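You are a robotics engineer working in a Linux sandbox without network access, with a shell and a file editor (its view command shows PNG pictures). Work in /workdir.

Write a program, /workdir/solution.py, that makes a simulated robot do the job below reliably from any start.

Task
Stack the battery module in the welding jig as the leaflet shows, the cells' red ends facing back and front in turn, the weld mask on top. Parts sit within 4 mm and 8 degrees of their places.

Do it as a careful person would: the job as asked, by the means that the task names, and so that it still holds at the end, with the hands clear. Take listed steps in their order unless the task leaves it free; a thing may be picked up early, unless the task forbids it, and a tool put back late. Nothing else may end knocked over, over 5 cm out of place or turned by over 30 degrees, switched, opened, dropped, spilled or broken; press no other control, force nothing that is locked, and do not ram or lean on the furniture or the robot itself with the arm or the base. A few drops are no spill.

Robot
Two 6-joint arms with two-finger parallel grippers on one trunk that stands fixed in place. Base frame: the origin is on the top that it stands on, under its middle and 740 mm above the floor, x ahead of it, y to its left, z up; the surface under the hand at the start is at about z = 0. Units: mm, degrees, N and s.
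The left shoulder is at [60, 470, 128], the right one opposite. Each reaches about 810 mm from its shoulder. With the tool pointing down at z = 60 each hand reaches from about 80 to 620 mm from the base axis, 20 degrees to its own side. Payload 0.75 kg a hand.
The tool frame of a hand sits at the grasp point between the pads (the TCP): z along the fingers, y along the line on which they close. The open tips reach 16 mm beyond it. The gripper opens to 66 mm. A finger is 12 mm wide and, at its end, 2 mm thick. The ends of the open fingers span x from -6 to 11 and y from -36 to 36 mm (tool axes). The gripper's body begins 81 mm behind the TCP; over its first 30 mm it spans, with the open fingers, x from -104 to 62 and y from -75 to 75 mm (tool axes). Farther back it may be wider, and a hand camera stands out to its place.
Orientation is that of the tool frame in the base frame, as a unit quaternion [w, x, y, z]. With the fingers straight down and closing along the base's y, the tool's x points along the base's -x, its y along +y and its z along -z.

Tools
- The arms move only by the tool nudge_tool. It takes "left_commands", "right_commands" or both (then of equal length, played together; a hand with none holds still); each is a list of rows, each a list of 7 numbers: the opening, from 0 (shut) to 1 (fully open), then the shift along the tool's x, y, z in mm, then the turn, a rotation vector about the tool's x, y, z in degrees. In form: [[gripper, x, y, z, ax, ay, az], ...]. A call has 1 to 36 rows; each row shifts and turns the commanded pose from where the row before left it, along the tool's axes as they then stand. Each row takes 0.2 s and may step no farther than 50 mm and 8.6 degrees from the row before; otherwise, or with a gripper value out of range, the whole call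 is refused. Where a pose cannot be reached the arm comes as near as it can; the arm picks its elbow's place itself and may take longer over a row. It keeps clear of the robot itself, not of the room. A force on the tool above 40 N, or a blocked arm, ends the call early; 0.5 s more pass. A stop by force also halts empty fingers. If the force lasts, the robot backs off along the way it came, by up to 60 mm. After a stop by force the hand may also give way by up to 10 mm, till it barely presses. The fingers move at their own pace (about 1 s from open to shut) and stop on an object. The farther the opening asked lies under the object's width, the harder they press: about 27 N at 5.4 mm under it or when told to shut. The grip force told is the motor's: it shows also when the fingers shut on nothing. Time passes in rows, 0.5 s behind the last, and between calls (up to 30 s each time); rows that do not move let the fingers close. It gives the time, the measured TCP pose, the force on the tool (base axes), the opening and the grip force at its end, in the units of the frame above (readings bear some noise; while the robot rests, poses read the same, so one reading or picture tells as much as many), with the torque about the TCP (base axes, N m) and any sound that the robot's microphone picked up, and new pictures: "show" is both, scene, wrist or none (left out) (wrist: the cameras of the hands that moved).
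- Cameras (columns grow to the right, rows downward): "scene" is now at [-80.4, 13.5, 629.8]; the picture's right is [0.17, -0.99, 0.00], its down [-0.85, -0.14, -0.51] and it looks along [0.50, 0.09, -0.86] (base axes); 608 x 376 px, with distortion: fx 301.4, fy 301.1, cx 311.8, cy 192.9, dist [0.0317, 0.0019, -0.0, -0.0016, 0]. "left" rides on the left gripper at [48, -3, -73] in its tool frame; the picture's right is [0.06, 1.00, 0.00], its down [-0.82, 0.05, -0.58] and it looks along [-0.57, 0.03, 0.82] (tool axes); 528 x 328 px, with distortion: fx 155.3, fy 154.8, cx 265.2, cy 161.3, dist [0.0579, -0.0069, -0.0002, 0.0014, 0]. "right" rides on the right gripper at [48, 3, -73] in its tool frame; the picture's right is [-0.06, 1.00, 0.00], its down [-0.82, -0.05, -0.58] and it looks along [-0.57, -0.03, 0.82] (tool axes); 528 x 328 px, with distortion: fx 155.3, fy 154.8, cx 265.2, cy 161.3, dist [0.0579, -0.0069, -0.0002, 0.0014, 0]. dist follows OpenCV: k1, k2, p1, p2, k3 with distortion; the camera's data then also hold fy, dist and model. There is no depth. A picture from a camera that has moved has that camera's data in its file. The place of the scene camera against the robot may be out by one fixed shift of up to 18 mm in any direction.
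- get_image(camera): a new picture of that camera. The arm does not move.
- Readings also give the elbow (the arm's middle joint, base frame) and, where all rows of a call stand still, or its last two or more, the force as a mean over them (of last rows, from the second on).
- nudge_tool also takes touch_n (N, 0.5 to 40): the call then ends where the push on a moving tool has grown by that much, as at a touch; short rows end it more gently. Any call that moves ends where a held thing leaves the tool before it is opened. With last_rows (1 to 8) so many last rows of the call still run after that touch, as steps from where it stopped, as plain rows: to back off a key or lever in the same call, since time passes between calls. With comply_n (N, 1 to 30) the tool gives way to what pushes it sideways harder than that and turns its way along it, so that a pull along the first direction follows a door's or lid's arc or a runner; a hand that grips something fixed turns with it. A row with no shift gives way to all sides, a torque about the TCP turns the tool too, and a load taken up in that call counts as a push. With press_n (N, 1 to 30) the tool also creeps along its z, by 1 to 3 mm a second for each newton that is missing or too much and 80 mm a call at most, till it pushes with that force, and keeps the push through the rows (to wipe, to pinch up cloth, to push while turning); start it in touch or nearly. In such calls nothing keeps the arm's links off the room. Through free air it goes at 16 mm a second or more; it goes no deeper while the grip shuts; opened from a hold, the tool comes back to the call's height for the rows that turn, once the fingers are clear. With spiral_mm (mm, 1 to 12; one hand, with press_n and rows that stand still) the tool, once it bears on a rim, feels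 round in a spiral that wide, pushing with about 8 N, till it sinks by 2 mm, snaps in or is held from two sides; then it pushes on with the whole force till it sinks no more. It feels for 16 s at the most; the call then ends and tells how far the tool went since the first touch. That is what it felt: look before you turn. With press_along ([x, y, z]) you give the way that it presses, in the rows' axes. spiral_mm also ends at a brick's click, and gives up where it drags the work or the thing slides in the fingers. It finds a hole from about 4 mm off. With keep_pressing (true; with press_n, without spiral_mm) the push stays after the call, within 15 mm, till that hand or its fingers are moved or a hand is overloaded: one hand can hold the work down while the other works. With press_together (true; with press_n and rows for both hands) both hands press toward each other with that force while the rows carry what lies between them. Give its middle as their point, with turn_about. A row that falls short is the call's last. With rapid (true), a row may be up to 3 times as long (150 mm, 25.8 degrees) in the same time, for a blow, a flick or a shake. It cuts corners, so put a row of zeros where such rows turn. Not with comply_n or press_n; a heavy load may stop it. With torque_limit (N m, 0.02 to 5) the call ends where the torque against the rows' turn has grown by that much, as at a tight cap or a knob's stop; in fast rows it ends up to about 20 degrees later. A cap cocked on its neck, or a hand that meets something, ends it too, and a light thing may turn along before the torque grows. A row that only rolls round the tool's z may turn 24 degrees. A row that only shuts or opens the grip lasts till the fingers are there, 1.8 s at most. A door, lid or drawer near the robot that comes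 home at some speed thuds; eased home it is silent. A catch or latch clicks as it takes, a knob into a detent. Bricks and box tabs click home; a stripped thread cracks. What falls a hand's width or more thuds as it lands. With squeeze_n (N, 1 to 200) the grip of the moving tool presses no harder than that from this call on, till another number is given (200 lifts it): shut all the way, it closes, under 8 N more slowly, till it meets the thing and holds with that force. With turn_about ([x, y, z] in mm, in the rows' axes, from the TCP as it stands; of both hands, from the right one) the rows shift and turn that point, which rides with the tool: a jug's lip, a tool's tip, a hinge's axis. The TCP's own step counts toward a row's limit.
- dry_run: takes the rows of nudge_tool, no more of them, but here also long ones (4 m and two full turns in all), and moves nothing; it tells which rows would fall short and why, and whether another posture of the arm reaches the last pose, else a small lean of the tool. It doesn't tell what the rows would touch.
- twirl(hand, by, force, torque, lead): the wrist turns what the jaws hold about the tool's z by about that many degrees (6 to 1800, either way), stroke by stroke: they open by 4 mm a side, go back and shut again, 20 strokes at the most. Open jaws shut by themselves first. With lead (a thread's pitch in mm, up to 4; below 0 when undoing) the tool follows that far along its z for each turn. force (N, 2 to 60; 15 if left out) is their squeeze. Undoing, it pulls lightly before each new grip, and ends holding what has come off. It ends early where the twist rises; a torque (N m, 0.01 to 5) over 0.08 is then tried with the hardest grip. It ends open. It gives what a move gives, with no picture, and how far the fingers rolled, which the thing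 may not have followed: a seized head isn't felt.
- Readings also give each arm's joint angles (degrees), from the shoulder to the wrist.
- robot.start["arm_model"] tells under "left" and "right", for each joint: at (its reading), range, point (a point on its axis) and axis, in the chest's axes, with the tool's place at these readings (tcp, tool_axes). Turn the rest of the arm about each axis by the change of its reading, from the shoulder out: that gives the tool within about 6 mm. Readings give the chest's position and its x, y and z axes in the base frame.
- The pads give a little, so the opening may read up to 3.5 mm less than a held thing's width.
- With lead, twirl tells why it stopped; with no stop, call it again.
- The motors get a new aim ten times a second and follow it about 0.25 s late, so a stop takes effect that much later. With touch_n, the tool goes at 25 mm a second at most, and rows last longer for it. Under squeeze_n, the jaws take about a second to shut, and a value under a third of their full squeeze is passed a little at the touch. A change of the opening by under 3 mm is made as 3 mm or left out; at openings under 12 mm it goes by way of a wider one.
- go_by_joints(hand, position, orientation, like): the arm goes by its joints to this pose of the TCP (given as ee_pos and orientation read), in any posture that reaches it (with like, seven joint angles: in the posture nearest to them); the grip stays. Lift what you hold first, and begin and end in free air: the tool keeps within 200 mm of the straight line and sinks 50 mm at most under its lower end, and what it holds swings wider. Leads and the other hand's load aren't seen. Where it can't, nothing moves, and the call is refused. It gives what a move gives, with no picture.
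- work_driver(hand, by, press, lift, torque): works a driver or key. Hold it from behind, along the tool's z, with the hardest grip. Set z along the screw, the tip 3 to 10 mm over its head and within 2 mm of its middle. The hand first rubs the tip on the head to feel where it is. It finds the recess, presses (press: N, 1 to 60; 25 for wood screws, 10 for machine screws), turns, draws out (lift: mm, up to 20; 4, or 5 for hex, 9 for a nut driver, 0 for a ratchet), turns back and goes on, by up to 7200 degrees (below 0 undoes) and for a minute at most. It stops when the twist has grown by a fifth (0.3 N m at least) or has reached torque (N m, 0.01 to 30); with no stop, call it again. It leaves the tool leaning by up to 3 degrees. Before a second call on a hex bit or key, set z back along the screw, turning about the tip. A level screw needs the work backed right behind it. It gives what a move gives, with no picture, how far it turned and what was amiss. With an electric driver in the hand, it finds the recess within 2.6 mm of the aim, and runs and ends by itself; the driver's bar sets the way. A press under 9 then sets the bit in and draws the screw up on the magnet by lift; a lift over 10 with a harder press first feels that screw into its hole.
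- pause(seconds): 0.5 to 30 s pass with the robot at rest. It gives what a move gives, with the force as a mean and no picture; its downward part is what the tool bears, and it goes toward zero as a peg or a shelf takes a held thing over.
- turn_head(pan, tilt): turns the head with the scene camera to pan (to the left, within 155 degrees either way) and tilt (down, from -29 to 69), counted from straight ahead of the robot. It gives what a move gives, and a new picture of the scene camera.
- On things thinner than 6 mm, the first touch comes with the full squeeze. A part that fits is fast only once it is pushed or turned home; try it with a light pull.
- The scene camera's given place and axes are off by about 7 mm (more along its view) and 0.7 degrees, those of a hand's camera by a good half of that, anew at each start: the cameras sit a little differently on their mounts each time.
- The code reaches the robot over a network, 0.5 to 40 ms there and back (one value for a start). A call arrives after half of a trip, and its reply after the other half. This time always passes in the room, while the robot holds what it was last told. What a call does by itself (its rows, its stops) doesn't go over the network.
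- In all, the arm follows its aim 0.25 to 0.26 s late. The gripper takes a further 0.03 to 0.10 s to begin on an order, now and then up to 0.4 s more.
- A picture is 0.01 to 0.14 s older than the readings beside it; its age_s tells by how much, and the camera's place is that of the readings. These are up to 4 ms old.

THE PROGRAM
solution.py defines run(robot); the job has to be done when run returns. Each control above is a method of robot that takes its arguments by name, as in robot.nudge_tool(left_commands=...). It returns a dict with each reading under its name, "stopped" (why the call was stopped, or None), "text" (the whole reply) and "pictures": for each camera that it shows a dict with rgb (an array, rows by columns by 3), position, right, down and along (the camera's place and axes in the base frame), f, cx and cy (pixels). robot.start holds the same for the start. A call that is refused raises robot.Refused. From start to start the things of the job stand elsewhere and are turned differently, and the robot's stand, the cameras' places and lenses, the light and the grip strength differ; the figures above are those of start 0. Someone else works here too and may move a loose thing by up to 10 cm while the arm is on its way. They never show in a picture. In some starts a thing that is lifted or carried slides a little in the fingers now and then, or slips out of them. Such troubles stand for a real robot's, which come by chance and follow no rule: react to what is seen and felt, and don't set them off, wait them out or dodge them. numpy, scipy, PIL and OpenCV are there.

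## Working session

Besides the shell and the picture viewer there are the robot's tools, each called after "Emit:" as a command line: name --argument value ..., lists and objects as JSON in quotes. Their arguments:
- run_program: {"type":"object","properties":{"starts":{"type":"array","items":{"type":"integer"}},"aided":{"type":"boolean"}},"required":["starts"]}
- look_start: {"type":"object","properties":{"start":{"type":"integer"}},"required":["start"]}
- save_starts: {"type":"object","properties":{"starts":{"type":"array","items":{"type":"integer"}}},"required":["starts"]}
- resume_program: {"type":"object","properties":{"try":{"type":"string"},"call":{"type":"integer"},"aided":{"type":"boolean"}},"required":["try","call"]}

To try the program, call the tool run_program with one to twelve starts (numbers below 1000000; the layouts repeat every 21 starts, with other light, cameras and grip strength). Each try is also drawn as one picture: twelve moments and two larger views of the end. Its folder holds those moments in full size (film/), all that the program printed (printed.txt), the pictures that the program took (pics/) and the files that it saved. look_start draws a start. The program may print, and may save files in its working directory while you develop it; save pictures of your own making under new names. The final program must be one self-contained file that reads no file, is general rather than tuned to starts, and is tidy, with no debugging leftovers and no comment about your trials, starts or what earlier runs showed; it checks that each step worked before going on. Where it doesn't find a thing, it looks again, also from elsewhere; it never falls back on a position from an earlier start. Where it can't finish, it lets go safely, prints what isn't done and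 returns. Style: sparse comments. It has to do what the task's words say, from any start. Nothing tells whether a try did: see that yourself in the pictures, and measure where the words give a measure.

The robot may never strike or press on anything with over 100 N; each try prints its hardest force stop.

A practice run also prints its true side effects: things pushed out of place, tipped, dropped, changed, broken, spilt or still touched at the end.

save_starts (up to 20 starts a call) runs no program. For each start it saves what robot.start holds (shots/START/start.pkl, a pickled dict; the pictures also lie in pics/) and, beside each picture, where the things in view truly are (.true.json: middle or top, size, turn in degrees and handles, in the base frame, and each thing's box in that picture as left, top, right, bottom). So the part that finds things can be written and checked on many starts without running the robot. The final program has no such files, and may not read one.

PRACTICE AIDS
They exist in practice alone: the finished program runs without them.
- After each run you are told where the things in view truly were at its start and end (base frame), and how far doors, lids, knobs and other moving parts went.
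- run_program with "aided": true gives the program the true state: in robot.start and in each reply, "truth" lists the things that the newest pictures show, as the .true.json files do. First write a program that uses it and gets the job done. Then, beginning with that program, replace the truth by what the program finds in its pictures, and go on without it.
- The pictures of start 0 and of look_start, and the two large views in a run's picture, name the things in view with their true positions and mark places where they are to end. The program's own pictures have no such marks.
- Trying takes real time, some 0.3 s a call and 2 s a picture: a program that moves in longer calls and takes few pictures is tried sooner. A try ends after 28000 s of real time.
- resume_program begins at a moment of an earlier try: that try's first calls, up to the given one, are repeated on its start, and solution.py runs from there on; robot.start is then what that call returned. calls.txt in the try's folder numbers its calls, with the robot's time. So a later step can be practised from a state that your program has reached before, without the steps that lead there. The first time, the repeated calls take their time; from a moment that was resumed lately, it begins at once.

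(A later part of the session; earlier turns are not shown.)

```bash
cd /workdir && cat src/a_geom.py src/b_shape.py src/c_view.py
```

```text
import heapq

import cv2
import numpy as np
from scipy.spatial.transform import Rotation

RAD = np.pi / 180


# ---------------------------------------------------------------- geometry

def rot(vec):
    return cv2.Rodrigues(np.asarray(vec, float) * RAD)[0]


def rotvec(R):
    return Rotation.from_matrix(R).as_rotvec(degrees=True)


def pose(p=(0, 0, 0), R=None, yaw=0.0):
    T = np.eye(4)
    T[:3, :3] = rot([0, 0, yaw]) if R is None else R
    T[:3, 3] = p
    return T


def inv(T):
    return pose(-T[:3, :3].T @ T[:3, 3], T[:3, :3].T)


def apply(T, X):
    return np.asarray(X, float) @ T[:3, :3].T + T[:3, 3]


def twist(x):
    return pose(x[:3], rot(x[3:]))


def untwist(T):
    return np.r_[T[:3, 3], rotvec(T[:3, :3])]


def skew(v):
    return np.array([[0, -v[2], v[1]], [v[2], 0, -v[0]], [-v[1], v[0], 0.0]])


def adjoint(T):
    R = T[:3, :3]
    return np.block([[R, skew(T[:3, 3]) @ R * RAD], [np.zeros((3, 3)), R]])


def spread(sigmas, frame=None):
    """Covariance of a small motion (mm, degrees) whose sigmas are given in `frame`."""
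    A = np.diag(np.asarray(sigmas, float))
    if frame is not None:
        A = adjoint(frame) @ A
    return A @ A.T


def yaw_of(T):
    return np.degrees(np.arctan2(T[1, 0] - T[0, 1], T[0, 0] + T[1, 1]))


def wrap(a, period=360):
    return (a + period / 2) % period - period / 2


def flat(T, z=None):
    return pose([T[0, 3], T[1, 3], T[2, 3] if z is None else z], yaw=yaw_of(T))


def tilt_of(T):
    return np.degrees(np.arccos(np.clip(T[2, 2], -1, 1)))


def norm(v, axis=None):
    return np.linalg.norm(v, axis=axis)


def rigid(R):
    u, _, v = np.linalg.svd(np.asarray(R, float))
    return u @ v


def ramp(x, a, b):
    return np.clip((x - a) / (b - a), 0, 1)


def raised(T, height):
    return pose([0, 0, height]) @ T


# ---------------------------------------------------------------- shapes

ANY, BRIGHT, DARK, BLUE, WARM, RED = range(6)
CHANNEL = np.array([[0, 0, 0], [.4, .4, .2], [-.4, -.4, -.2], [-1.3, 0, 1.3], [.7, .4, -1.1], [1.2, -1.2, 0]], np.float32)


class Shape:
    """A rigid model: edge samples and coloured marks to look for, and solid boxes that hide and block."""

    def __init__(self, step=3.0):
        self.step = step
        self.rows, self.solids, self.marks = [], [], []

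    def count(self, n):
        return int(n) + 2

    def line(self, a, b, out=(0, 0, 0), kind=ANY, trim=1.5, step=None, weight=1.0, bevel=0.0):
        a, b = np.array(a, float), np.array(b, float)
        length = norm(b - a)
        t = (b - a) / length
        trim = min(trim, length / 3)
        for s in np.linspace(trim, length - trim, self.count((length - 2 * trim) / (step or self.step))):
            self.rows.append([*(a + s * t), *t, *out, kind, weight, bevel])

    def ring(self, x, y, z, r, kind=ANY, hole=False, n=14, weight=1.0):
        side = -1 if hole else 1
        for a in (np.arange(n) + .5) * 2 * np.pi / n:
            c, s = np.cos(a), np.sin(a)
            self.rows.append([x + r * c, y + r * s, z, -s, c, 0, side * c, side * s, 0, kind, weight, 0])

    def rect(self, x0, x1, y0, y1, z, kind=ANY, up=0, **kw):
        for x, o in ((x0, -1), (x1, 1)):
            self.line((x, y0, z), (x, y1, z), (o, 0, up), kind, **kw)
        for y, o in ((y0, -1), (y1, 1)):
            self.line((x0, y, z), (x1, y, z), (0, o, up), kind, **kw)

    def rod(self, x, y, z0, z1, r, kind=ANY):
        for z in np.linspace(z0, z1, self.count((z1 - z0) / self.step)):
            for side in (-r, r):
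                self.rows.append([x, y, z, 0, 0, 1, 0, 0, 0, kind, 1, side])

    def solid(self, x0, x1, y0, y1, z0, z1):
        self.solids.append([[min(x0, x1), min(y0, y1), z0], [max(x0, x1), max(y0, y1), z1]])

    def block(self, x0, x1, y0, y1, z0, z1, kind=ANY, foot=False, **kw):
        (x0, x1), (y0, y1) = sorted((x0, x1)), sorted((y0, y1))
        self.solid(x0, x1, y0, y1, z0, z1)
        self.rect(x0, x1, y0, y1, z1, kind, 1, **kw)
        if foot:
            self.rect(x0, x1, y0, y1, z0, kind, -1, **kw)
        if z1 - z0 > 8:
            for x, ox in ((x0, -1), (x1, 1)):
                for y, oy in ((y0, -1), (y1, 1)):
                    self.line((x, y, z0), (x, y, z1), (ox, oy, 0), kind, **kw)

    def mark(self, xs, ys, z, tint, weight):
        """Points that show this tint (or, with a weight below 0, do not)."""
        self.marks += [(x, y, z, tint, weight / (len(xs) * len(ys))) for x in xs for y in ys]

    def done(self, **traits):
        r = np.array(self.rows, float).reshape(-1, 12)
        self.point, self.along, self.out = r[:, :3], r[:, 3:6], r[:, 6:9]
        self.kind, self.weight, self.radius = r[:, 9].astype(int), r[:, 10], r[:, 11]
        self.boxes = np.array(self.solids, float).reshape(-1, 2, 3)
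        self.corners = np.stack([self.boxes[:, list(c), [0, 1, 2]] for c in np.ndindex(2, 2, 2)], 1)
        self.__dict__.update(traits)
        return self


def blocked(eye, X, boxes, grow=-0.25):
    """Which of the sight lines from eye to X pass through one of the boxes."""
    if not len(boxes) or not len(X):
        return np.zeros(len(X), bool)
    d = X - eye
    k = (1 / np.where(np.abs(d) < 1e-6, 1e-6, d))[:, None]
    a, b = (boxes[:, 0] - grow - eye) * k, (boxes[:, 1] + grow - eye) * k
    near, far = np.minimum(a, b).max(2), np.maximum(a, b).min(2)
    return ((near < far) & (far > 0) & (near < 1)).any(1)


# ---------------------------------------------------------------- pictures

class View:
    """One picture; T is the camera's pose as far as it is known."""

    def __init__(self, pic):
        self.f = np.array([pic['f'], pic.get('fy', pic['f'])])
        self.c = np.array([pic['cx'], pic['cy']])
        self.dist = np.array(pic.get('dist', [0] * 5), float)
        self.T = pose(pic['position'], rigid(np.array([pic['right'], pic['down'], pic['along']]).T))
        rgb = np.asarray(pic['rgb'], np.float32)
        self.h, self.w = rgb.shape[:2]
        self.hidden = np.zeros((self.h, self.w), np.uint8)
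        px = rgb[::3, ::3].reshape(-1, 3)
        level = px.mean(1)
        grey = px[(level > np.percentile(level, 55)) & (level < 240) & (np.ptp(px, axis=1) < .3 * level)]
        self.rgb = rgb * (160 / np.maximum(np.median(grey if len(grey) > 50 else px, axis=0), 20)).astype(np.float32)
        smooth = cv2.GaussianBlur(self.rgb, (0, 0), .6)
        self.gx = cv2.Scharr(smooth, -1, 1, 0) / 32
        self.gy = cv2.Scharr(smooth, -1, 0, 1) / 32
        self.tints = None

    def project(self, X):
        z = np.maximum(X[..., 2], 1e-3)
        x, y = np.clip(X[..., 0] / z, -2.4, 2.4), np.clip(X[..., 1] / z, -2.4, 2.4)
        k1, k2, p1, p2, k3 = self.dist
        r = x * x + y * y
        s = np.minimum(r, 5.0)
        g = 1 + s * (k1 + s * (k2 + s * k3))
        return np.stack([x * g + 2 * p1 * x * y + p2 * (r + 2 * x * x),
                         y * g + p1 * (r + 2 * y * y) + 2 * p2 * x * y], -1) * self.f + self.c

    def pixels(self, X):
        return self.project(apply(inv(self.T), X))

    def rays(self, uv):
        uv = np.asarray(uv, float).reshape(-1, 2)
        d = np.c_[(uv - self.c) / self.f, np.ones(len(uv))]
        for _ in range(12):
            d[:, :2] += .85 * (uv - self.project(d)) / self.f
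        return d @ self.T[:3, :3].T

    def on_level(self, uv, z):
        d = self.rays(uv)
        return self.T[:3, 3] + d * ((z - self.T[2, 3]) / np.minimum(d[:, 2], -1e-3))[:, None]

    def inside(self, uv, margin=3):
        u, v = uv[..., 0], uv[..., 1]
        ok = (u > margin) & (v > margin) & (u < self.w - 1 - margin) & (v < self.h - 1 - margin)
        return ok & (self.hidden[np.where(ok, v + .5, 0).astype(int), np.where(ok, u + .5, 0).astype(int)] == 0)

    @staticmethod
    def sample(image, uv):
        m = np.ascontiguousarray(uv.reshape(len(uv), -1, 2), np.float32)
        out = cv2.remap(image, m, None, cv2.INTER_LINEAR, borderMode=cv2.BORDER_REPLICATE)
        return out.reshape(uv.shape[:-1] + image.shape[2:])

    def tint(self, name):
        """How much each pixel shows of a tint, from 0 to 1."""
        if self.tints is None:
            r, g, b = cv2.split(cv2.GaussianBlur(self.rgb, (0, 0), .6))
            grey, green = (r + g + b) / 3, (g - b) / (np.abs(r - b) + 3)
            warm = ramp((r - b) / (r + 25), .17, .33)
            level = cv2.medianBlur(np.clip(grey, 0, 255).astype(np.uint8), 11).astype(np.float32)
            rough = cv2.GaussianBlur(np.abs(grey - level) / (level + 30), (0, 0), 1.2)
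            calm = max(np.percentile(rough, 30), .004)
            self.tints = {
                'blue': ramp((b - r) / (b + 25), .12, .3), 'yellow': warm * ramp(green, .52, .64),
                'orange': warm * ramp(green, .62, .52) * ramp(green, .06, .18), 'red': warm * ramp(green, .24, .1),
                'dark': ramp(np.maximum(r, b), 115, 80), 'busy': ramp(rough, 2.5 * calm, 2.5 * calm + .025),
                'paper': ramp(cv2.dilate(grey, np.ones((3, 3))), 172, 195)}
        return self.tints[name]


class Edges:
    """The edge samples of a shape that a view shows when the shape has pose T in the camera's frame."""

    def __init__(self, view, shape, T, others=(), idx=None):
        self.view = view
        eye = inv(T)[:3, 3]
        sight = eye - shape.point
        side = np.cross(shape.along, sight)
        side /= norm(side, 1)[:, None] + 1e-9
        side *= np.sign((side * shape.out).sum(1) + 1e-6 * shape.radius + 1e-9)[:, None]
        crease = ((shape.out * sight > 0).sum(1) > 1) & (np.abs(shape.out).sum(1) > 1.9)
        out = np.where(crease[:, None], shape.out * .71, side)
        X = shape.point + (out - shape.out) * np.abs(shape.radius)[:, None]
        C = apply(T, X)
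        uv = view.project(C)
        if idx is None:
            idx = np.flatnonzero((C[:, 2] > 8) & view.inside(uv))
            idx = idx[~blocked(eye, (X + .9 * shape.out * shape.radius[:, None])[idx], shape.boxes)]
            for other, To in others:
                back = inv(To)
                idx = idx[~blocked(back[:3, 3], apply(back, C[idx]), other.boxes, .3)]
        X, C, uv, out = X[idx], C[idx], uv[idx], out[idx]
        D = np.stack([(view.project(C + .05 * T[:3, i]) - uv) / .05 for i in range(3)], -1)
        t = np.einsum('nij,nj->ni', D, shape.along[idx])
        stretch = norm(t, 1) + 1e-9
        n = np.c_[t[:, 1], -t[:, 0]] / stretch[:, None]
        n *= np.where(np.einsum('ni,nij,nj->n', n, D, out) < 0, -1, 1)[:, None]
        self.kind = np.where(crease[idx], ANY, shape.kind[idx])
        self.weight = shape.weight[idx] * np.minimum(1, stretch * shape.step / 2.5) * np.where(crease[idx], .4, 1)
        self.J2 = np.concatenate([D, np.cross(X[:, None], D) * RAD], 2)
        self.J = np.einsum('ni,nij->nj', n, self.J2)
        self.idx, self.X, self.uv, self.n = idx, X, uv, n

    def response(self, uv, keep=slice(None)):
        """Strength of the expected edge at uv (samples by places by 2)."""
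        n, kind = self.n[keep].astype(np.float32), self.kind[keep]
        gx, gy = View.sample(self.view.gx, uv), View.sample(self.view.gy, uv)
        nx, ny = n[:, 0, None, None], n[:, 1, None, None]
        across, beside = gx * nx + gy * ny, gx * ny - gy * nx
        w = CHANNEL[kind][:, None]
        free = (kind == ANY)[:, None]
        a = np.where(free, np.sqrt((across ** 2).mean(2)), -(across * w).sum(2))
        b = np.where(free, np.sqrt((beside ** 2).mean(2)), np.abs((beside * w).sum(2)))
        return np.maximum(a, 0), b

    def match(self, reach):
        """Offset along each normal to the likeliest edge, and how sure it is."""
        s = np.arange(-np.ceil(reach.max() + 1), np.ceil(reach.max() + 1) + .1, .5)
        a, b = self.response(self.uv[:, None] + s[None, :, None] * self.n[:, None])
        a = cv2.GaussianBlur(a.astype(np.float32), (5, 1), .8)
        mid = a[:, 1:-1]
        good = np.maximum(mid - .8 * b[:, 1:-1] - 1, 0)
        sure = good / (good + 4) * ((mid > a[:, :-2]) & (mid >= a[:, 2:]))
        k = (sure * np.exp(-2 * (s[1:-1] / reach[:, None]) ** 2)).argmax(1)
        i = np.arange(len(k))
        lo, top, hi = a[i, k], a[i, k + 1], a[i, k + 2]
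        d = s[k + 1] + .25 * np.clip((hi - lo) / np.maximum(2 * top - lo - hi, 1e-6), -1, 1)
        return d, sure[i, k] * (np.abs(d) < reach)


def seeds(view, shape, guess, prior, others=(), count=4):
    """The best poses on a grid over the prior, with their scores."""
    e = Edges(view, shape, guess, others)
    if len(e.uv) < 8:
        return []
    keep = np.unique(np.linspace(0, len(e.uv) - 1, 220).astype(int))
    L = np.linalg.cholesky(prior + 1e-8 * np.eye(6))
    _, sv, V = np.linalg.svd((e.J2[keep] @ L).reshape(-1, 6) / np.sqrt(len(keep)), full_matrices=False)
    pitch = 1.3
    while np.prod(2 * np.floor(2.8 * sv / pitch) + 1) > 8000:
        pitch *= 1.1
    axes = [np.arange(-m, m + 1) * pitch / s for m, s in zip(np.floor(2.8 * sv / pitch), np.maximum(sv, 1e-6))]
    grid = np.stack(np.meshgrid(*axes, indexing='ij'), -1).reshape(-1, 6)
    grid = grid[norm(grid, 1) < 3.3]
    x = grid @ V @ L.T
    shift = np.moveaxis(e.J2[keep] @ x.T, 1, 2).astype(np.float32)
    a, b = e.response(e.uv[keep, None] + shift, keep)
    good = np.maximum(a - .8 * b - 1, 0)
    score = e.weight[keep] @ (good / (good + 4)) / e.weight[keep].sum() - .004 * (grid ** 2).sum(1)
    found = []
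    while len(found) < count and score.max() > -1:
        k = score.argmax()
        found.append((score[k], guess @ twist(x[k])))
        score[np.sqrt(((shift - shift[:, k:k + 1]) ** 2).sum(2).mean(0)) < 2.2 * pitch] = -1
    return found


class Fit:
    """Pose T of a shape in the camera's frame, refined on its edges from a guess with covariance `prior`."""

    def __init__(self, view, shape, guess, prior, others=(), wide=True):
        self.view, self.shape, self.guess, self.others = view, shape, guess, others
        self.prior = prior + 1e-8 * np.eye(6)
        self.T, self.cov, self.score, self.seen = guess, self.prior, 0.0, 0.0
        starts = [T for _, T in seeds(view, shape, guess, prior, others)] if wide else [guess]
        tried = [t for t in map(self.refine, starts) if t]
        if tried:
            _, self.T, self.cov, self.score, self.seen, self.edges, self.offset = max(tried, key=lambda t: t[0])

    def refine(self, T):
        info = np.linalg.inv(self.prior)
        for reach in (4.0, 3.0, 2.2, 1.8, 1.5, 1.5):
            e = Edges(self.view, self.shape, T, self.others, None if reach in (4.0, 1.8) else idx)
            idx = e.idx
            if len(idx) < 8:
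                return None
            d, sure = e.match(np.full(len(idx), reach))
            x0, x = untwist(inv(self.guess) @ T), np.zeros(6)
            for _ in range(3):
                w = e.weight * sure / (1 + ((d - e.J @ x) / (.3 * reach)) ** 2)
                w *= min(1, 150 / (w.sum() + 1e-6)) / .7 ** 2
                H = e.J.T @ (e.J * w[:, None]) + info
                x = np.linalg.solve(H, e.J.T @ (w * d) - info @ x0)
            T = T @ twist(x)
        r = d - e.J @ x
        seen = e.weight.sum()
        score = (e.weight * sure * np.exp(-.5 * (r / .6) ** 2)).sum() / seen
        return score - .003 * (x0 @ info @ x0), T, np.linalg.inv(H), score, seen, e, np.where(sure > .2, r, np.nan)


def hunt(view, shape, guesses, prior, others=()):
    """The best fit around any of several guesses."""
    found = sorted((s for T in guesses for s in seeds(view, shape, T, prior, others, 2)), key=lambda s: -s[0])
    fits = [Fit(view, shape, T, prior, others, wide=False) for _, T in found[:6]]
    return max(fits, key=lambda f: f.score * min(1, f.seen / 30), default=None)


def likeness(view, shape, T):
    """How well the colours agree with the shape at pose T in the camera's frame."""
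    uv = view.project(apply(T, [m[:3] for m in shape.marks]))
    return sum(m[4] * View.sample(view.tint(m[3]), p[None])[0] for m, p, ok in zip(shape.marks, uv, view.inside(uv)) if ok)


def sweep(view, shape, area, yaws, free=None, pitch=3.0, count=1):
    """Level poses in the area (x0, x1, y0, y1) at which the colours agree best with the shape, with their scores."""
    level = shape.levels[0]
    pad = int(max(np.hypot(*m[:2]) for m in shape.marks) / pitch) + 2
    xs, ys = (np.arange(a - pad * pitch, b + (pad + 1) * pitch, pitch) for a, b in (area[:2], area[2:]))
    nx, ny = len(xs) - 2 * pad, len(ys) - 2 * pad
    layers = {}
    for z in {m[2] for m in shape.marks}:
        C = apply(inv(view.T), np.stack(np.meshgrid(xs, ys, [z + level], indexing='ij'), -1)[:, :, 0])
        uv = view.project(C)
        shown = view.inside(uv) & (C[..., 2] > 10)
        for tint in {m[3] for m in shape.marks if m[2] == z}:
            layers[z, tint] = View.sample(view.tint(tint) * (1 if free is None else free), uv) * shown
    best, turn = np.full((nx, ny), -9, np.float32), np.zeros((nx, ny))
    for yaw in yaws:
        total = np.zeros((nx, ny), np.float32)
        shifts = np.round(apply(pose(yaw=yaw), [m[:3] for m in shape.marks])[:, :2] / pitch).astype(int) + pad
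        for (i, j), (_, _, z, tint, weight) in zip(shifts, shape.marks):
            total += np.float32(weight) * layers[z, tint][i:i + nx, j:j + ny]
        turn[total > best] = yaw
        best = np.maximum(best, total)
    found, r = [], int(22 / pitch)
    for _ in range(count):
        i, j = np.unravel_index(best.argmax(), best.shape)
        found.append((float(best[i, j]), pose([xs[i + pad], ys[j + pad], level], yaw=turn[i, j])))
        best[max(i - r, 0):i + r + 1, max(j - r, 0):j + r + 1] = -9
    return found
```

```bash
cd /workdir && cat src/d_models.py src/e_kin.py
```

```text
# ---------------------------------------------------------------- the things of the job
# Each is modelled as it lies in the jig: x to the back, y to the left, z up from its underside.

PITCH, PIN_Y, STUD_X = 32.3, 113.05, 18.0
FLOOR, WALL_TOP, POST_TOP, PIN_TOP = 12.0, 70.6, 120.0, 160.0
BAYS = PITCH * np.arange(2.5, -3, -1)
SLOTS = PITCH * np.arange(2, -3, -1)
TRAY_SPOTS = [(x, y) for x in (-52, 52) for y in (-62, 0, 62)]
RACK_SPOTS = [(0, y) for y in (-72, -36, 0, 36, 72)]


def jig_shape():
    s = Shape()
    inner, slot, groove, post = 28.9, 2.25, 33.8, 96.3
    s.block(-54.4, 54.4, -150, 150, 0, FLOOR, step=5, bevel=.8)
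    for e in (-1, 1):
        s.block(-40, 40, e * post, e * 125.5, FLOOR, POST_TOP, step=4, bevel=.8)
        s.rod(0, e * PIN_Y, POST_TOP + 3, PIN_TOP - 7, 3.95, DARK)
        s.solid(-2.8, 2.8, e * PIN_Y - 2.8, e * PIN_Y + 2.8, POST_TOP, PIN_TOP)
        s.line((e * 40, -post, WALL_TOP), (e * 40, post, WALL_TOP), (e, 0, 1), step=4)
        s.solid(e * groove, e * 40, -post, post, FLOOR, WALL_TOP)
        s.line((-inner, e * post, FLOOR), (inner, e * post, FLOOR), (0, e, 0), BRIGHT, step=4)
        for y0, y1 in zip([*(SLOTS + slot), -post], [post, *(SLOTS - slot)]):
            s.solid(e * inner, e * 40, y0, y1, FLOOR, WALL_TOP)
            s.line((e * inner, y0, WALL_TOP), (e * inner, y1, WALL_TOP), (-e, 0, 1))
        for y in SLOTS:
            for o in (-1, 1):
                a = (e * inner, y + o * slot, WALL_TOP)
                s.line(a, (e * groove, *a[1:]), (0, -o, 0), BRIGHT, trim=1.2)
                s.line(a, (*a[:2], FLOOR + 8), (0, -o, 0), BRIGHT, step=5)
            s.line((e * groove, y - slot, WALL_TOP), (e * groove, y + slot, WALL_TOP), (-e, 0, 0), BRIGHT)
    return s.done(period=360, levels=[0])


def plate_shape():
    s = Shape(2.5)
    s.block(-33, 33, -1.5, 1.5, 0, 102, WARM, foot=True, trim=1)
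    s.mark((-27, -10, 10, 27), [0], 99, 'yellow', .6)
    s.mark((-25, 0, 25), [0], 55, 'yellow', .4)
    s.mark((-42, 42), [0], 102, 'yellow', -.3)
    s.mark((-20, 20), (-9, 9), 102, 'yellow', -.3)
    return s.done(period=180, levels=[6], closing=0, spots=[0], tips=80, thick=3, gap=20, release=13, leans=(0, 10, 20, -10))


def cell_shape():
    s = Shape()
    s.block(-28, 28, -14, 14, 0, 108, BLUE, foot=True, bevel=1.5)
    for x in (-STUD_X, STUD_X):
        s.ring(x, 0, 111.7, 6.7, BRIGHT, n=18)
        s.solid(x - 2.2, x + 2.2, -2.2, 2.2, 108, 120)
    s.ring(0, 0, 108, 4.1, BRIGHT, n=10)
    s.line((9.7, -12, 108), (9.7, 12, 108), (-1, 0, 0), RED)
    s.mark((12, 24), (-10, 10), 108, 'red', .6)
    s.mark((-24, -12), (-10, 10), 108, 'dark', .25)
    s.mark((-STUD_X, 0), [0], 110, 'dark', -.25)
    s.mark((-20, 20), [0], 30, 'blue', .3)
    return s.done(period=360, levels=[3], closing=90, spots=[0], tips=90, thick=56, gap=66, release=66, leans=(0, 10, 18))


def carrier_shape():
    s = Shape()
    s.solid(-30, 30, -124.6, 124.6, 0, 3)
    s.rect(-30, 30, -124.6, 124.6, 3, WARM, step=5)
    s.block(-5.1, 5.1, -102, 102, 3, 12.8, step=6)
    for e in (-1, 1):
        s.ring(0, e * PIN_Y, 3, 4.2, WARM, True, 10)
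        s.ring(-STUD_X, e * PIN_Y, 4, 6.7, WARM, True, 12)
        s.block(8.5, 28.1, e * 103.7, e * 122.5, 3, 7.6, DARK if e > 0 else RED)
        s.mark((14, 22), (e * 109, e * 117), 7, 'dark' if e > 0 else 'red', .15)
        for y in BAYS:
            s.ring(e * STUD_X, y, 3, 8.25, WARM, True)
    for k, y in enumerate(SLOTS):
        e = 1 if k % 2 else -1
        s.block(e * 5.1, e * 29.3, y - 1.1, y + 1.1, 3, 9.2)
    s.mark((-22, 0, 22), (-97, *SLOTS, 97), 4, 'orange', .7)
    s.mark((-39, 39), np.linspace(-110, 110, 6), 3, 'orange', -.5)
    s.mark((-15, 15), (-134, 134), 3, 'orange', -.3)
    return s.done(period=360, levels=[0], closing=90, spots=[-14, 14], tips=5, thick=10.2, gap=26, release=16.5, leans=(0, 10, 20, 28))


def mask_shape():
    s = Shape()
    s.solid(-29.2, 29.2, -124.6, 124.6, 16.4, 20.4)
    s.rect(-29.2, 29.2, -124.6, 124.6, 20.4, WARM, step=5)
    s.block(-6.7, 6.7, -29.5, 29.5, 20.4, 43.5, DARK, bevel=2)
    for e in (-1, 1):
        s.ring(0, e * PIN_Y, 20.4, 3.9, WARM, True, 10)
        s.solid(e * 12, e * 24, -87, 87, 0, 16.4)
        for y in BAYS:
            s.ring(e * STUD_X, y, 20.4, 4.05, WARM, True, 10)
    s.mark((-22, 0, 22), (-117, -97, -65, 65, 97, 117), 20.4, 'yellow', .8)
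    s.mark([0], (-20, 0, 20), 40, 'dark', .2)
    s.mark((-39, 39), np.linspace(-110, 110, 6), 20.4, 'yellow', -.5)
    s.mark((-15, 15), (-134, 134), 20.4, 'yellow', -.3)
    return s.done(period=180, levels=[0], closing=90, spots=[0], tips=26, thick=13.4, gap=36, release=26, leans=(0, 10, 20, 28))


def link_shape(knob=None):
    s = Shape(1.5)
    metal = WARM if knob else ANY
    s.solid(-7.4, 7.4, -24, 24, 0, 2)
    s.rect(-7.4, 7.4, -24, 24, 1.8, metal, trim=1)
    s.block(-7.4, 7.4, -5, 5, 2, 15, {'dark': DARK, 'red': RED, None: ANY}[knob], trim=1, bevel=.5)
    for e in (-1, 1):
        s.ring(0, e * PITCH / 2, 1.8, 4.25, metal, True)
    if knob:
        s.mark((-5, 5), (-21, -11, 11, 21), 2, 'orange', .7)
        s.mark((-3, 3), [0], 12, knob, .5)
        s.mark((-22, 22), (-16, 16), 2, 'orange', -.8)
        s.mark([0], (-36, 36), 2, 'orange', -.4)
    else:
        s.mark((-4, 4), (-19, -10, 10, 19), 2, 'busy', .7)
        s.mark((-4, 4), [0], 10, 'busy', .3)
        s.mark((-26, 26), (-20, 0, 20), 2, 'busy', -.5)
        s.mark((-8, 8), (-38, 38), 2, 'busy', -.3)
        s.mark([0], (-10, 0, 10), 4, 'orange', -1)
    return s.done(period=180, levels=[0], closing=0, spots=[0], tips=5, thick=10, gap=24, release=16, leans=(0, 10, 20, -10))


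def tray_shape():
    s = Shape(5)
    s.block(-92, 92, -92, 92, 0, 20, DARK, foot=True, bevel=1)
    s.mark((-85, 0, 85), (-85, 85), 18, 'dark', .3)
    s.mark((-102, 102), (-70, 0, 70), 10, 'dark', -.2)
    s.mark((-70, 0, 70), (-102, 102), 10, 'dark', -.2)
    for x, y in TRAY_SPOTS:
        s.mark((x - 18, x + 18), [y], 45, 'blue', .08)
        s.mark((x + 13, x + 23), (y - 9, y + 9), 113, 'red', .1)
    return s.done(period=360, levels=[0], holds=('cell', TRAY_SPOTS, 5))


def rack_shape():
    s = Shape(4)
    s.block(-40, 40, -92, 92, 0, 30, DARK, foot=True, bevel=.5)
    s.mark((-36, 36), (-86, -54, -18, 18, 54, 86), 12, 'dark', .3)
    s.mark((-50, 50), (-70, 0, 70), 5, 'dark', -.2)
    s.mark((-25, 25), (-102, 102), 5, 'dark', -.2)
    for x, y in RACK_SPOTS:
        s.mark((-28, 0, 28), [y], 103, 'yellow', .1)
        s.mark((-28, 28), [y], 40, 'yellow', .06)
        s.mark((-42, 42), [y], 112, 'yellow', -.05)
    return s.done(period=180, levels=[0], holds=('plate', RACK_SPOTS, 6))


def leaflet_shape():
    s = Shape(8)
    slope = np.tan(32 * RAD)
    for z in range(0, 280, 20):
        s.solid(z * slope - 3, 200, -228, 228, z, z + 20)
    for z in (8, 80, 160):
        s.mark([z * slope], np.linspace(-205, 205, 12), z, 'paper', .33)
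        s.mark([z * slope], (-232, 232), z, 'paper', -.15)
    s.mark([-12], np.linspace(-200, 200, 12), 0, 'paper', -.5)
    return s.done(period=360, levels=[0])


def stand_shape():
    s = Shape()
    s.solid(-52, 52, -55, 55, 0, 45)
    s.solid(-32, 32, -32, 32, 0, 700)
    for y in (-470, 470):
        for a, b, z in ((108, 45, 12), (45, 108, 12), (78, 78, 12), (68, 45, 160), (45, 68, 160)):
            s.solid(60 - a, 60 + a, y - b, y + b, 0, z)
    return s.done()


SHAPES = {'jig': jig_shape(), 'plate': plate_shape(), 'cell': cell_shape(), 'carrier': carrier_shape(), 'mask': mask_shape(),
          'link': link_shape(), 'black link': link_shape('dark'), 'red link': link_shape('red'),
          'tray': tray_shape(), 'rack': rack_shape(), 'leaflet': leaflet_shape(), 'stand': stand_shape()}


# ---------------------------------------------------------------- kinematics and estimation

JOINTS = [0, 1, 3, 4, 5, 6]


class Chain:
    """The six moving joints of an arm."""

    def __init__(self, model, chest):
        self.zero = np.array(model['at'], float)[JOINTS]
        self.point = np.array(model['point'], float)[JOINTS] + chest
        self.axis = np.array(model['axis'], float)[JOINTS]
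        self.axis /= norm(self.axis, 1)[:, None]
        self.low, self.high = np.array(model['range'], float)[JOINTS].T + [[3], [-3]]
        self.tool = pose(np.array(model['tcp']) + chest, rigid(np.array(model['tool_axes']).T))
        self.wrist = apply(inv(self.tool), self.point[4])
        self.span = .992 * (norm(self.point[2] - self.point[1]) + norm(self.point[4] - self.point[2]))

    def links(self, q):
        R, t, axes, points = np.eye(3), np.zeros(3), [], []
        for a, p, d in zip(self.axis, self.point, q - self.zero):
            axes.append(R @ a)
            points.append(R @ p + t)
            turn = rot(a * d)
            t, R = t + R @ (p - turn @ p), R @ turn
        return np.array(axes), np.array(points), pose(t, R) @ self.tool

    def fk(self, q):
        return self.links(q)[2]

    def jacobian(self, q):
        axes, points, T = self.links(q)
        return T, np.c_[np.cross(axes, T[:3, 3] - points) @ T[:3, :3] * RAD, axes @ T[:3, :3]].T

    def torque(self, q):
        """Torque of the arm's own weight about each joint."""
        axes, points, T = self.links(q)
        tau = np.zeros(6)
        for n, centre, weight in ((2, points[1:3].mean(0), 8), (3, points[[2, 4]].mean(0), 7.5), (6, apply(T, [-10, 0, -120]), 9)):
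            tau[:n] += (axes * np.cross(centre - points, [0, 0, -weight / 1000])).sum(1)[:n]
        return tau

    def solve(self, T, q):
        scale = np.array([1, 1, 1, 3, 3, 3.0])
        for _ in range(25):
            here, J = self.jacobian(q)
            miss = untwist(inv(here) @ T) * scale
            if np.abs(miss).max() < 2e-3:
                return q
            J = J * scale[:, None]
            step = np.linalg.solve(J.T @ J + .01 * np.eye(6), J.T @ miss)
            q = q + step * min(1, 25 / np.abs(step).max())

    def ik(self, T, near=None):
        """Joints for the pose T, elbow up and not stretched out, or None."""
        wrist = apply(T, self.wrist) - self.point[1]
        if norm(wrist) > self.span:
            return None
        if near is None:
            near = np.array([self.zero[0], 5, 70, 0, 95, 0.0])
            here = self.fk(near)[:3, 3] - self.point[1]
            near[0] += self.axis[0, 2] * wrap(np.degrees(np.arctan2(wrist[1], wrist[0]) - np.arctan2(here[1], here[0])))
            here, J = self.jacobian(near)
            near[5] = J[5, 5] * yaw_of(inv(here) @ T)
        q = self.solve(T, near)
        if q is None or (q < self.low).any() or (q > self.high).any() or q[2] < 14 or q[4] < 20:
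            return None
        return q


class Belief:
    """One Gaussian estimate of all poses and of the errors of arms and cameras."""

    def __init__(self):
        self.value, self.slot, self.cov = {}, {}, np.zeros((0, 0))

    def __getitem__(self, key):
        return self.value[key]

    def set(self, key, value, cov):
        if key not in self.slot:
            self.slot[key] = slice(len(self.cov), len(self.cov) + 6)
            self.cov = np.pad(self.cov, (0, 6))
        s = self.slot[key]
        self.cov[s], self.cov[:, s] = 0, 0
        self.value[key], self.cov[s, s] = value, cov

    def loosen(self, key, cov):
        s = self.slot[key]
        self.cov[s, s] += cov

    def fade(self, key, keep, cov):
        s = self.slot[key]
        self.value[key] = self.value[key] * keep
        self.cov[s] *= keep
        self.cov[:, s] *= keep
        self.cov[s, s] += (1 - keep ** 2) * cov

    def matrix(self, terms):
        H = np.zeros((6, len(self.cov)))
        for key, block in terms:
            H[:, self.slot[key]] += block
        return H

    def update(self, H, before, change, after):
        """A fit has moved the quantity H x by `change` and its covariance from `before` to `after`."""
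        K = self.cov @ H.T @ np.linalg.inv(before)
        self.cov -= K @ (before - after) @ K.T
        self.cov = (self.cov + self.cov.T) / 2
        dx = K @ change
        for key, s in self.slot.items():
            v = self.value[key]
            self.value[key] = v @ twist(dx[s]) if v.ndim == 2 else v + dx[s]
```

```bash
cd /workdir && cat src/f_arm.py src/g_world.py
```

```text
# ---------------------------------------------------------------- arms and head

MOUNT = {'left': pose([48, -3, -72.5], rot([-28.0, -26.4, 83.63])), 'right': pose([48, 3, -73], rot([-26.85, -28.5, 90.22]))}
SLACK = spread([.5, .5, .6, .2, .2, .15])
DOWN = np.diag([-1.0, 1, -1])
TIPS = np.array([5, 0, 16.0])
OPEN = 66.0
BAND = np.array([.27, .75, .2, .1, .08, .28])
FINGER_OUTLINE = np.array([[10, 1.5, 15.9], [10, 0, 16.6], [-.2, -.6, 15], [-22.6, 5.5, -51.5], [-22, 70, -55],
                           [20, 70, -45], [21.5, 36, -35], [19.8, 23.4, -34.4]])


class Trouble(Exception):
    """A step did not go as planned."""


def finger_shape(width):
    s = Shape(2.0)
    for e in (-1, 1):
        for a, b, out, step in (((10, 1.5, 15.9), (18.4, 20.1, -26.8), (1, 0, 0), 2), ((8, -.1, 16.3), (1.8, -.4, 15.3), (0, 0, 1), 1),
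                                ((.6, -.4, 16.1), (-20.3, 4.9, -44.8), (-1, 0, 0), 2), ((6.2, 7.4, -55.2), (17.9, 7.65, -55.1), (0, 0, 1), 1),
                                ((12.4, 6.3, -43.9), (20.2, 7.3, -52.3), (-1, 0, 0), 1), ((8.5, 5.5, -29.9), (11.2, 5.9, -41.6), (-1, 0, 0), 1)):
            a, b = ((np.array(p) + [0, width / 2, 0]) * [1, e, 1] for p in (a, b))
            s.line(a, b, out, DARK, trim=1, step=step)
    return s.done()


def hand_balls(width):
    """Fingers, camera, body and wrist as balls (x, y, z, radius) in the tool's frame."""
    balls = [(x, e * (width / 2 + y), 16 - u, 0) for u in range(0, 53, 4) for e in (-1, 1)
             for x in np.linspace(-.335 * u, 10 + .195 * u, 3) for y in np.linspace(.09 * u, 2 + .43 * u, 2 + u // 20)]
    balls += [(x, e * (width / 2 + 17), z, 12) for x in (-12, 10) for z in (-48, -62, -76) for e in (-1, 1)]
    balls += [(52, y, -78, 16) for y in (-12, 12)]
    balls += [(x, y, z, 13) for x in np.linspace(-91, 49, 8) for y in np.linspace(-62, 62, 7) for z in (-94, -112)]
    balls += [(x, y, -135, 22) for x in (-18, 18) for y in (-85, -60, 60, 85)]
    return np.array(balls + [(0, 0, -150, 55), (0, 0, -205, 50)], float)


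class Arm:
    """An arm with its camera. Its poses are the readings, corrected by what the camera has shown."""

    def __init__(self, robot, hand, belief):
        self.robot, self.hand, self.belief = robot, hand, belief
        self.chain = Chain(robot.start['arm_model'][hand], np.array(robot.start['chest position'], float))
        self.shoulder = self.chain.point[1]
        self.offset, self.flex, self.slack, self.mount = ((hand, k) for k in ('offset', 'flex', 'slack', 'mount'))
        belief.set(self.mount, MOUNT[hand], spread([2.5, 2.5, 4, .3, .3, .3]))
        belief.set(self.offset, np.zeros(6), spread([1, 1, 1.3, 2.2, 2, 2.2]))
        belief.set(self.flex, np.array([0, 0, 0, .3, .4, .4]), spread([0, .04, .08, .3, .3, .3]))
        belief.set(self.slack, np.zeros(6), SLACK)
        self.read(robot.start)
        self.pictured, self.opening, self.held, self.parked = self.q, OPEN, None, False
        # A sliding joint trails its command by its band of friction, on the side it came from.
        self.band, self.side, self.command = BAND.copy(), np.zeros(6), self.q

    def read(self, reply):
        w, x, y, z = reply[self.hand + '_orientation']
        T = pose(reply[self.hand + '_ee_pos'], Rotation.from_quat([x, y, z, w]).as_matrix())
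        q = np.array(reply[self.hand + '_joint angles'], float)[JOINTS]
        T[:3, :3] = rigid(T[:3, :3] + self.chain.fk(q)[:3, :3])
        fine = self.chain.solve(T, q)
        self.q = q if fine is None else fine
        self.width = reply[self.hand + '_gripper_width']

    def error(self, q):
        return self.belief[self.offset] + self.belief[self.flex] * self.chain.torque(q)

    def tool(self, q=None):
        q = self.q if q is None else q
        return self.chain.fk(q + self.error(q)) @ twist(self.belief[self.slack])

    def joints_for(self, T, near=None):
        q = self.chain.ik(T @ inv(twist(self.belief[self.slack])), near)
        if q is not None:
            q = q - self.error(q - self.belief[self.offset])
            return q if (q > self.chain.low - 1).all() and (q < self.chain.high + 1).all() and q[2] > 13 else None

    def view(self, pic):
        view = View(pic)
        view.call = len(CALLS)  #dev
        view.source, view.q, view.width = self, self.q, self.width
        way = untwist(inv(self.chain.fk(self.pictured)) @ self.chain.fk(self.q))
        self.belief.fade(self.slack, np.exp(-norm(way[:3]) / 250 - norm(way[3:]) / 90 - .01), SLACK)
        self.pictured = self.q
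        for e in (-1, 1):
            X = (FINGER_OUTLINE + [0, self.width / 2, 0]) * [1, e, 1]
            X = np.concatenate([np.linspace(a, b, 12) for a, b in zip(X, np.roll(X, -1, 0))])
            uv = view.project(apply(inv(self.belief[self.mount]), X))
            cv2.fillPoly(view.hidden, [np.round(uv).astype(np.int32)], 1)
        view.hidden = cv2.dilate(view.hidden, np.ones((5, 5)))
        view.hidden[int(view.c[1] + .3 * view.f[1]):] = 1
        view.T = self.camera(view)[0]
        return view

    def camera(self, view):
        """The camera's pose, and how it hangs on the estimated errors."""
        J = self.chain.jacobian(view.q + self.error(view.q))[1]
        A = adjoint(inv(self.belief[self.mount]))
        return self.tool(view.q) @ self.belief[self.mount], [
            (self.offset, A @ J), (self.flex, A @ J * self.chain.torque(view.q)), (self.slack, A), (self.mount, np.eye(6))]

    def send(self, commands, **options):
        poses = [self.chain.fk(q) for q in (self.command, *commands)]
        rows = [[self.opening / OPEN, *map(float, untwist(inv(a) @ b))] for a, b in zip(poses, poses[1:])]
        for i in range(0, len(rows), 36):
            try:
                reply = self.robot.nudge_tool(**{self.hand + '_commands': rows[i:i + 36]}, **options)
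            except self.robot.Refused as refusal:
                raise Trouble(f'a move was refused: {refusal}')
            self.read(reply)
            self.command = commands[min(i + 36, len(rows)) - 1]
            note_arm(self)  #dev
            why = reply['stopped'] or next((key for key in reply if 'out of reach' in key), None)
            if why:
                self.command, self.side = self.q, np.zeros(6)
                raise Trouble(f'the {self.hand} arm stopped: {why}')
        return reply

    def look(self):
        return self.view(self.send([self.command], show='wrist')['pictures'][self.hand])

    def set_opening(self, opening):
        self.opening = opening
        self.send([self.command] * 2)

    def aim(self):
        return self.command - self.side * self.band

    def follow(self, path):
        """Moves through joint positions, a row for each, leading each joint by its friction."""
        commands, last = [], self.aim()
        for q in path:
            moved = np.abs(q - last) > .04
            self.side, last = np.where(moved, np.sign(q - last), self.side), np.where(moved, q, last)
            commands.append(q + self.side * self.band)
        self.send(commands)

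    def travel(self, nodes, speed=30.0, free=True):
        """Moves through the nodes at up to `speed` mm a row, starting and ending gently."""
        if free:
            self.command = self.q + self.side * self.band
        fine = [self.aim()]
        for q in nodes:
            fine += list(np.linspace(fine[-1], q, int(np.abs(q - fine[-1]).max() / 2) + 2)[1:])
        fine, poses = np.array(fine), [self.chain.fk(q) for q in fine]
        steps = np.array([untwist(inv(a) @ b) for a, b in zip(poses, poses[1:])])
        rows = np.r_[0, np.cumsum(np.maximum(norm(steps[:, :3], 1) / speed, norm(steps[:, 3:], 1) / (.2 * speed)) + 1e-9)]
        pace = np.ones(1)
        while pace.sum() < rows[-1]:
            k = np.arange(len(pace) + 1)
            pace = np.minimum(1, np.minimum(.3 + .35 * k, .15 + .3 * k[::-1]))
        at = np.cumsum(pace) / pace.sum() * rows[-1]
        self.follow(np.array([np.interp(at, rows, column) for column in fine.T]).T)

    def line(self, start, goal):
        """Joint positions along the straight line between two poses."""
        shift, turn = goal[:3, 3] - start[:3, 3], rotvec(goal[:3, :3] @ start[:3, :3].T)
        nodes = [self.q]
        for s in np.linspace(0, 1, int(norm(shift) / 8 + norm(turn) / 4) + 2)[1:]:
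            nodes.append(self.joints_for(pose(start[:3, 3] + s * shift, rot(s * turn) @ start[:3, :3]), nodes[-1]))
            if nodes[-1] is None:
                raise Trouble('a pose is out of reach')
        return nodes[1:]

    def move(self, goal, speed=14.0):
        self.travel(self.line(self.tool(), goal), speed)

    def miss(self, goal, point):
        here = self.tool()
        return np.r_[apply(goal, point) - apply(here, point), rotvec(goal[:3, :3] @ here[:3, :3].T)]

    def effect(self, point):
        """How the joints shift a point of the tool and turn it, in the base's axes."""
        T, J = self.chain.jacobian(self.q + self.error(self.q))
        return np.kron(np.eye(2), T[:3, :3]) @ adjoint(pose(-np.asarray(point))) @ J

    def settle(self, goal, point=TIPS, across=.6, height=1.2, turn=.7, tries=8):
        """Brings a point of the tool to its place in the goal pose, always coming down on it with the shoulder."""
        limit = np.array([across, across, height, turn, turn, turn])
        self.command = self.q + self.side * self.band
        for attempt in range(tries):
            miss, J = self.miss(goal, point) / limit, self.effect(point) / limit[:, None]
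            note('    try', attempt, miss * limit)  #dev
            if np.abs(miss).max() < 1:
                return True
            best = np.inf
            for used in ([1, 2, 4], [0, 1, 2, 4], [1, 2, 4, 5], [0, 1, 2, 4, 5], [0, 1, 2, 3, 4, 5], [0], [5], [0, 5], [0, 3, 5]):
                dq = np.zeros(6)
                dq[used] = np.linalg.lstsq(J[:, used], miss, rcond=None)[0]
                cost = (np.maximum(np.abs(miss - J @ dq) - .5, 0) ** 2).sum() + .03 * len(used) + .1 * (3 in used)
                if cost < best:
                    best, step = cost, dq * (.7 if attempt else 1)
            before, side, aim = self.q, self.side, self.aim() + step
            hop = np.array([0, .55, 0, 0, 0, 0]) if step[1] and step[1] < .4 else 0
            self.follow([aim - hop] * 2 + [aim - hop / 2, aim] if np.any(hop) else np.linspace(self.aim(), aim, 3)[1:])
            self.band += .15 * (step - self.q + before) * self.side * (self.side * side < 0) * [1, 1, 0, 0, 0, 1]
            band = np.clip(self.band, .5 * BAND, 1.5 * BAND)
            self.band = band
        return np.abs(self.miss(goal, point) / limit).max() < 1

    def plunge(self, depth, point):
        """A short, quick move straight down, with no joint turning back."""
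        J = self.effect(point)
        step = np.linalg.solve(J, [0, 0, -depth, 0, 0, 0])
        least = .035 * depth
        if step[1] < least:
            step[:] = 0
            step[1] = least
            step[[2, 4]] = np.linalg.lstsq(J[:3, [2, 4]], [0, 0, -depth] - least * J[:3, 1], rcond=None)[0]
        self.follow([self.aim() + step])

    def push(self, depth, stride, slack=5.0):
        """Goes straight down without correcting sideways, till it is there or held back. Gives how far it went."""
        start = here = self.tool()
        self.command, done = self.q + self.side * self.band, 0.0
        while done < depth - 1e-6:
            done = min(depth, done + stride)
            goal = raised(start, -done)
            self.travel(self.line(here, goal), 5.0, free=False)
            here, went = goal, start[2, 3] - self.tool()[2, 3]
            if done - went > slack:
                break
        return went

    def relax(self):
        """Takes the command back to where the arm is, so that it presses on nothing."""
        self.side = np.zeros(6)
        self.send(np.linspace(self.command, self.q, 4)[1:])


class Head:
    def __init__(self, robot, belief):
        self.robot, self.belief = robot, belief

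    def look(self, pan=0.0, tilt=58.0):
        view = View(self.robot.turn_head(pan=pan, tilt=tilt)['pictures']['scene'])
        self.belief.set(self, view.T, spread([10, 10, 12, .6, .6, .6]))
        view.source = self
        view.call = len(CALLS)  #dev
        return view

    def camera(self, view):
        return self.belief[self], [(self, np.eye(6))]


# ---------------------------------------------------------------- what is where

AREA = (-60, 650, -650, 650)
NOISE = spread([.15, .15, .25, .1, .1, .08])
LINKS = ('link', 'black link', 'red link')


class Thing:
    """Its pose is kept in the frame of the arm that holds it, else of the base it rests in, else of the robot."""

    def __init__(self, kind, base=None):
        self.kind, self.shape = kind, SHAPES[kind]
        self.holder, self.base = None, base
        self.done = self.sure = False


class World:
    def __init__(self, robot):
        self.belief = Belief()
        self.arms = [Arm(robot, hand, self.belief) for hand in ('left', 'right')]
        self.head = Head(robot, self.belief)
        self.things = []
        self.add('stand', np.eye(4), np.zeros(6))

    def add(self, kind, T, sigmas, base=None):
        thing = Thing(kind, base)
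        self.things.append(thing)
        self.belief.set(thing, T, spread(sigmas))
        return thing

    def all(self, kind):
        return [t for t in self.things if t.kind == kind]

    def loose(self, kind):
        return [t for t in self.all(kind) if not t.done]

    def where(self, thing):
        T = self.belief[thing]
        return thing.holder.tool() @ T if thing.holder else self.belief[thing.base] @ T if thing.base else T

    def in_the_way(self, view, thing, T):
        """The other things that may hide a thing at pose T in the camera's frame, in that frame."""
        def extent(shape, pose_):
            X = apply(pose_, shape.corners.reshape(-1, 3))
            return (X[:, :2] / np.maximum(X[:, 2:], 1)).min(0), (X[:, :2] / np.maximum(X[:, 2:], 1)).max(0)
        low, high = extent(thing.shape, T)
        found = []
        for other in self.things:
            if other is not thing and other.holder in (None, view.source) and (other.sure or other.kind not in LINKS):
                To = inv(view.T) @ self.where(other)
                a, b = extent(other.shape, To)
                if (a < high + .1).all() and (b > low - .1).all():
                    found.append((other.shape, To))
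        return found

    def see(self, view, thing, need=.4, shape=None):
        """Looks for a thing where it is expected; if it is there, all estimates learn from it."""
        belief, source = self.belief, view.source
        C, terms = (belief[source.mount], [(source.mount, np.eye(6))]) if thing.holder else source.camera(view)
        T = inv(C) @ (belief[thing] if thing.holder else self.where(thing))
        terms = [(key, -adjoint(inv(T)) @ block) for key, block in terms] + [(thing, np.eye(6))]
        H = belief.matrix(terms + ([(thing.base, adjoint(inv(belief[thing])))] if thing.base else []))
        others = () if shape else self.in_the_way(view, thing, T)
        fit = Fit(view, shape or thing.shape, T, H @ belief.cov @ H.T + NOISE, others)
        note_fit(view, thing, fit)  #dev
        if fit.score < need or fit.seen < 8:
            return False
        belief.update(H, fit.prior, untwist(inv(T) @ fit.T), fit.cov)
        view.T = source.camera(view)[0]
        return True

    def see_fingers(self, view):
        fingers = Thing('stand')
        fingers.holder = view.source
        self.belief.set(fingers, np.eye(4), np.zeros((6, 6)))
        hidden, view.hidden = view.hidden, np.zeros_like(view.hidden)
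        found = self.see(view, fingers, .4, finger_shape(view.width))
        view.hidden = hidden
        return found

    def uncovered(self, view, grow=2):
        """Where the picture shows none of the things that are known."""
        cover = np.zeros((view.h, view.w), np.uint8)
        for thing in self.things:
            if thing.kind in LINKS and not thing.sure:
                continue
            for box in apply(inv(view.T) @ self.where(thing), thing.shape.corners):
                X = np.concatenate([np.linspace(box[a], box[a | bit], 8) for a in range(8) for bit in (1, 2, 4) if not a & bit])
                X = X[X[:, 2] > 10]
                if len(X) > 2:
                    cv2.fillConvexPoly(cover, cv2.convexHull(np.round(view.project(X)).astype(np.int32)), 1)
        return 1 - np.maximum(cv2.dilate(cover, np.ones((2 * grow + 1,) * 2)), view.hidden).astype(np.float32)


class Room:
    """The boxes that a hand and its load must keep clear of."""

    def __init__(self, world, without=()):
        things = [t for t in world.things if not t.holder and t not in without]
        frames = np.array([world.where(t) @ pose(box.mean(0)) for t in things for box in t.shape.boxes])
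        self.half = np.concatenate([t.shape.boxes[:, 1] - t.shape.boxes[:, 0] for t in things]) / 2
        self.centre, self.axes, self.size = frames[:, :3, 3], frames[:, :3, :3], norm(self.half, 1)

    def clearance(self, T, balls, floor=True):
        X = apply(T, balls[:, :3])
        low, high = X.min(0) - 45, X.max(0) + 45
        near = norm(self.centre - np.clip(self.centre, low, high), 1) < self.size
        gap = (X[:, 2] - balls[:, 3]).min() if floor else 40.0
        if near.any():
            d = np.abs((X - self.centre[near, None]) @ self.axes[near]) - self.half[near, None]
            gap = min(gap, (norm(np.maximum(d, 0), 2) + np.minimum(d.max(2), 0) - balls[:, 3]).min())
        return min(gap, 40.0)


def shape_balls(shape, T=np.eye(4)):
    """Points all over a shape at pose T."""
    X = [np.stack(np.meshgrid(*(np.linspace(a, b, int((b - a) / 12) + 2) for a, b in box.T)), -1).reshape(-1, 3) for box in shape.boxes]
    X = apply(T, np.concatenate(X))
    return np.c_[X, np.zeros(len(X))]


def route(arm, goal, room, balls):
    """A short way in joint space from the arm's place to the goal that keeps well clear of everything."""
    error = arm.error(goal)
    nodes = [arm.q, goal]
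    for q in (arm.q, goal):
        T = arm.tool(q)
        inward = np.r_[arm.shoulder[:2] - T[:2, 3], 0]
        shifts = [(0, 0, z) for z in (40, 90, 150)] + [(x, 0, z) for x in (-90, 90) for z in (10, 70)]
        shifts += [inward / norm(inward) * r + [0, 0, z] for r, z in ((40, 40), (70, 0), (70, 90), (140, 60), (140, 140), (-70, 90))]
        nodes += [n for n in (arm.joints_for(pose(s) @ T, q) for s in shifts) if n is not None]
        nodes.append(np.array([q[0], -5, 74, 0, 111, q[5]]))
    poses = [arm.chain.fk(q + error) for q in nodes]
    least = min(7, min(room.clearance(T, balls) for T in poses[:2]) - 1.5)

    def length(i, j):
        return max(norm(poses[i][:3, 3] - poses[j][:3, 3]), 2.5 * np.abs(nodes[i] - nodes[j]).max())

    def toll(i, j):
        n, total = int(length(i, j) / 12) + 1, 0.0
        for q in np.linspace(nodes[i], nodes[j], n + 1)[1:]:
            gap = room.clearance(arm.chain.fk(q + error), balls)
            if gap < least:
                return np.inf
            total += max(0, 30 - gap) ** 2 / 6
        return total

    queue, came = [(0.0, 0.0, 0, 0, True)], {}
    while queue:
        guess, cost, i, j, checked = heapq.heappop(queue)
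        if j in came or guess == np.inf:
            continue
        if not checked:
            extra = toll(i, j)
            heapq.heappush(queue, (guess + extra, cost + extra, i, j, True))
            continue
        came[j] = i
        if j == 1:
            way = [1]
            while came[way[-1]]:
                way.append(came[way[-1]])
            return [nodes[k] for k in reversed(way)]
        for k in set(range(len(nodes))) - set(came):
            c = cost + length(j, k) + 15
            heapq.heappush(queue, (c + length(k, 1), c, j, k, False))
    raise Trouble('there is no clear way')
```

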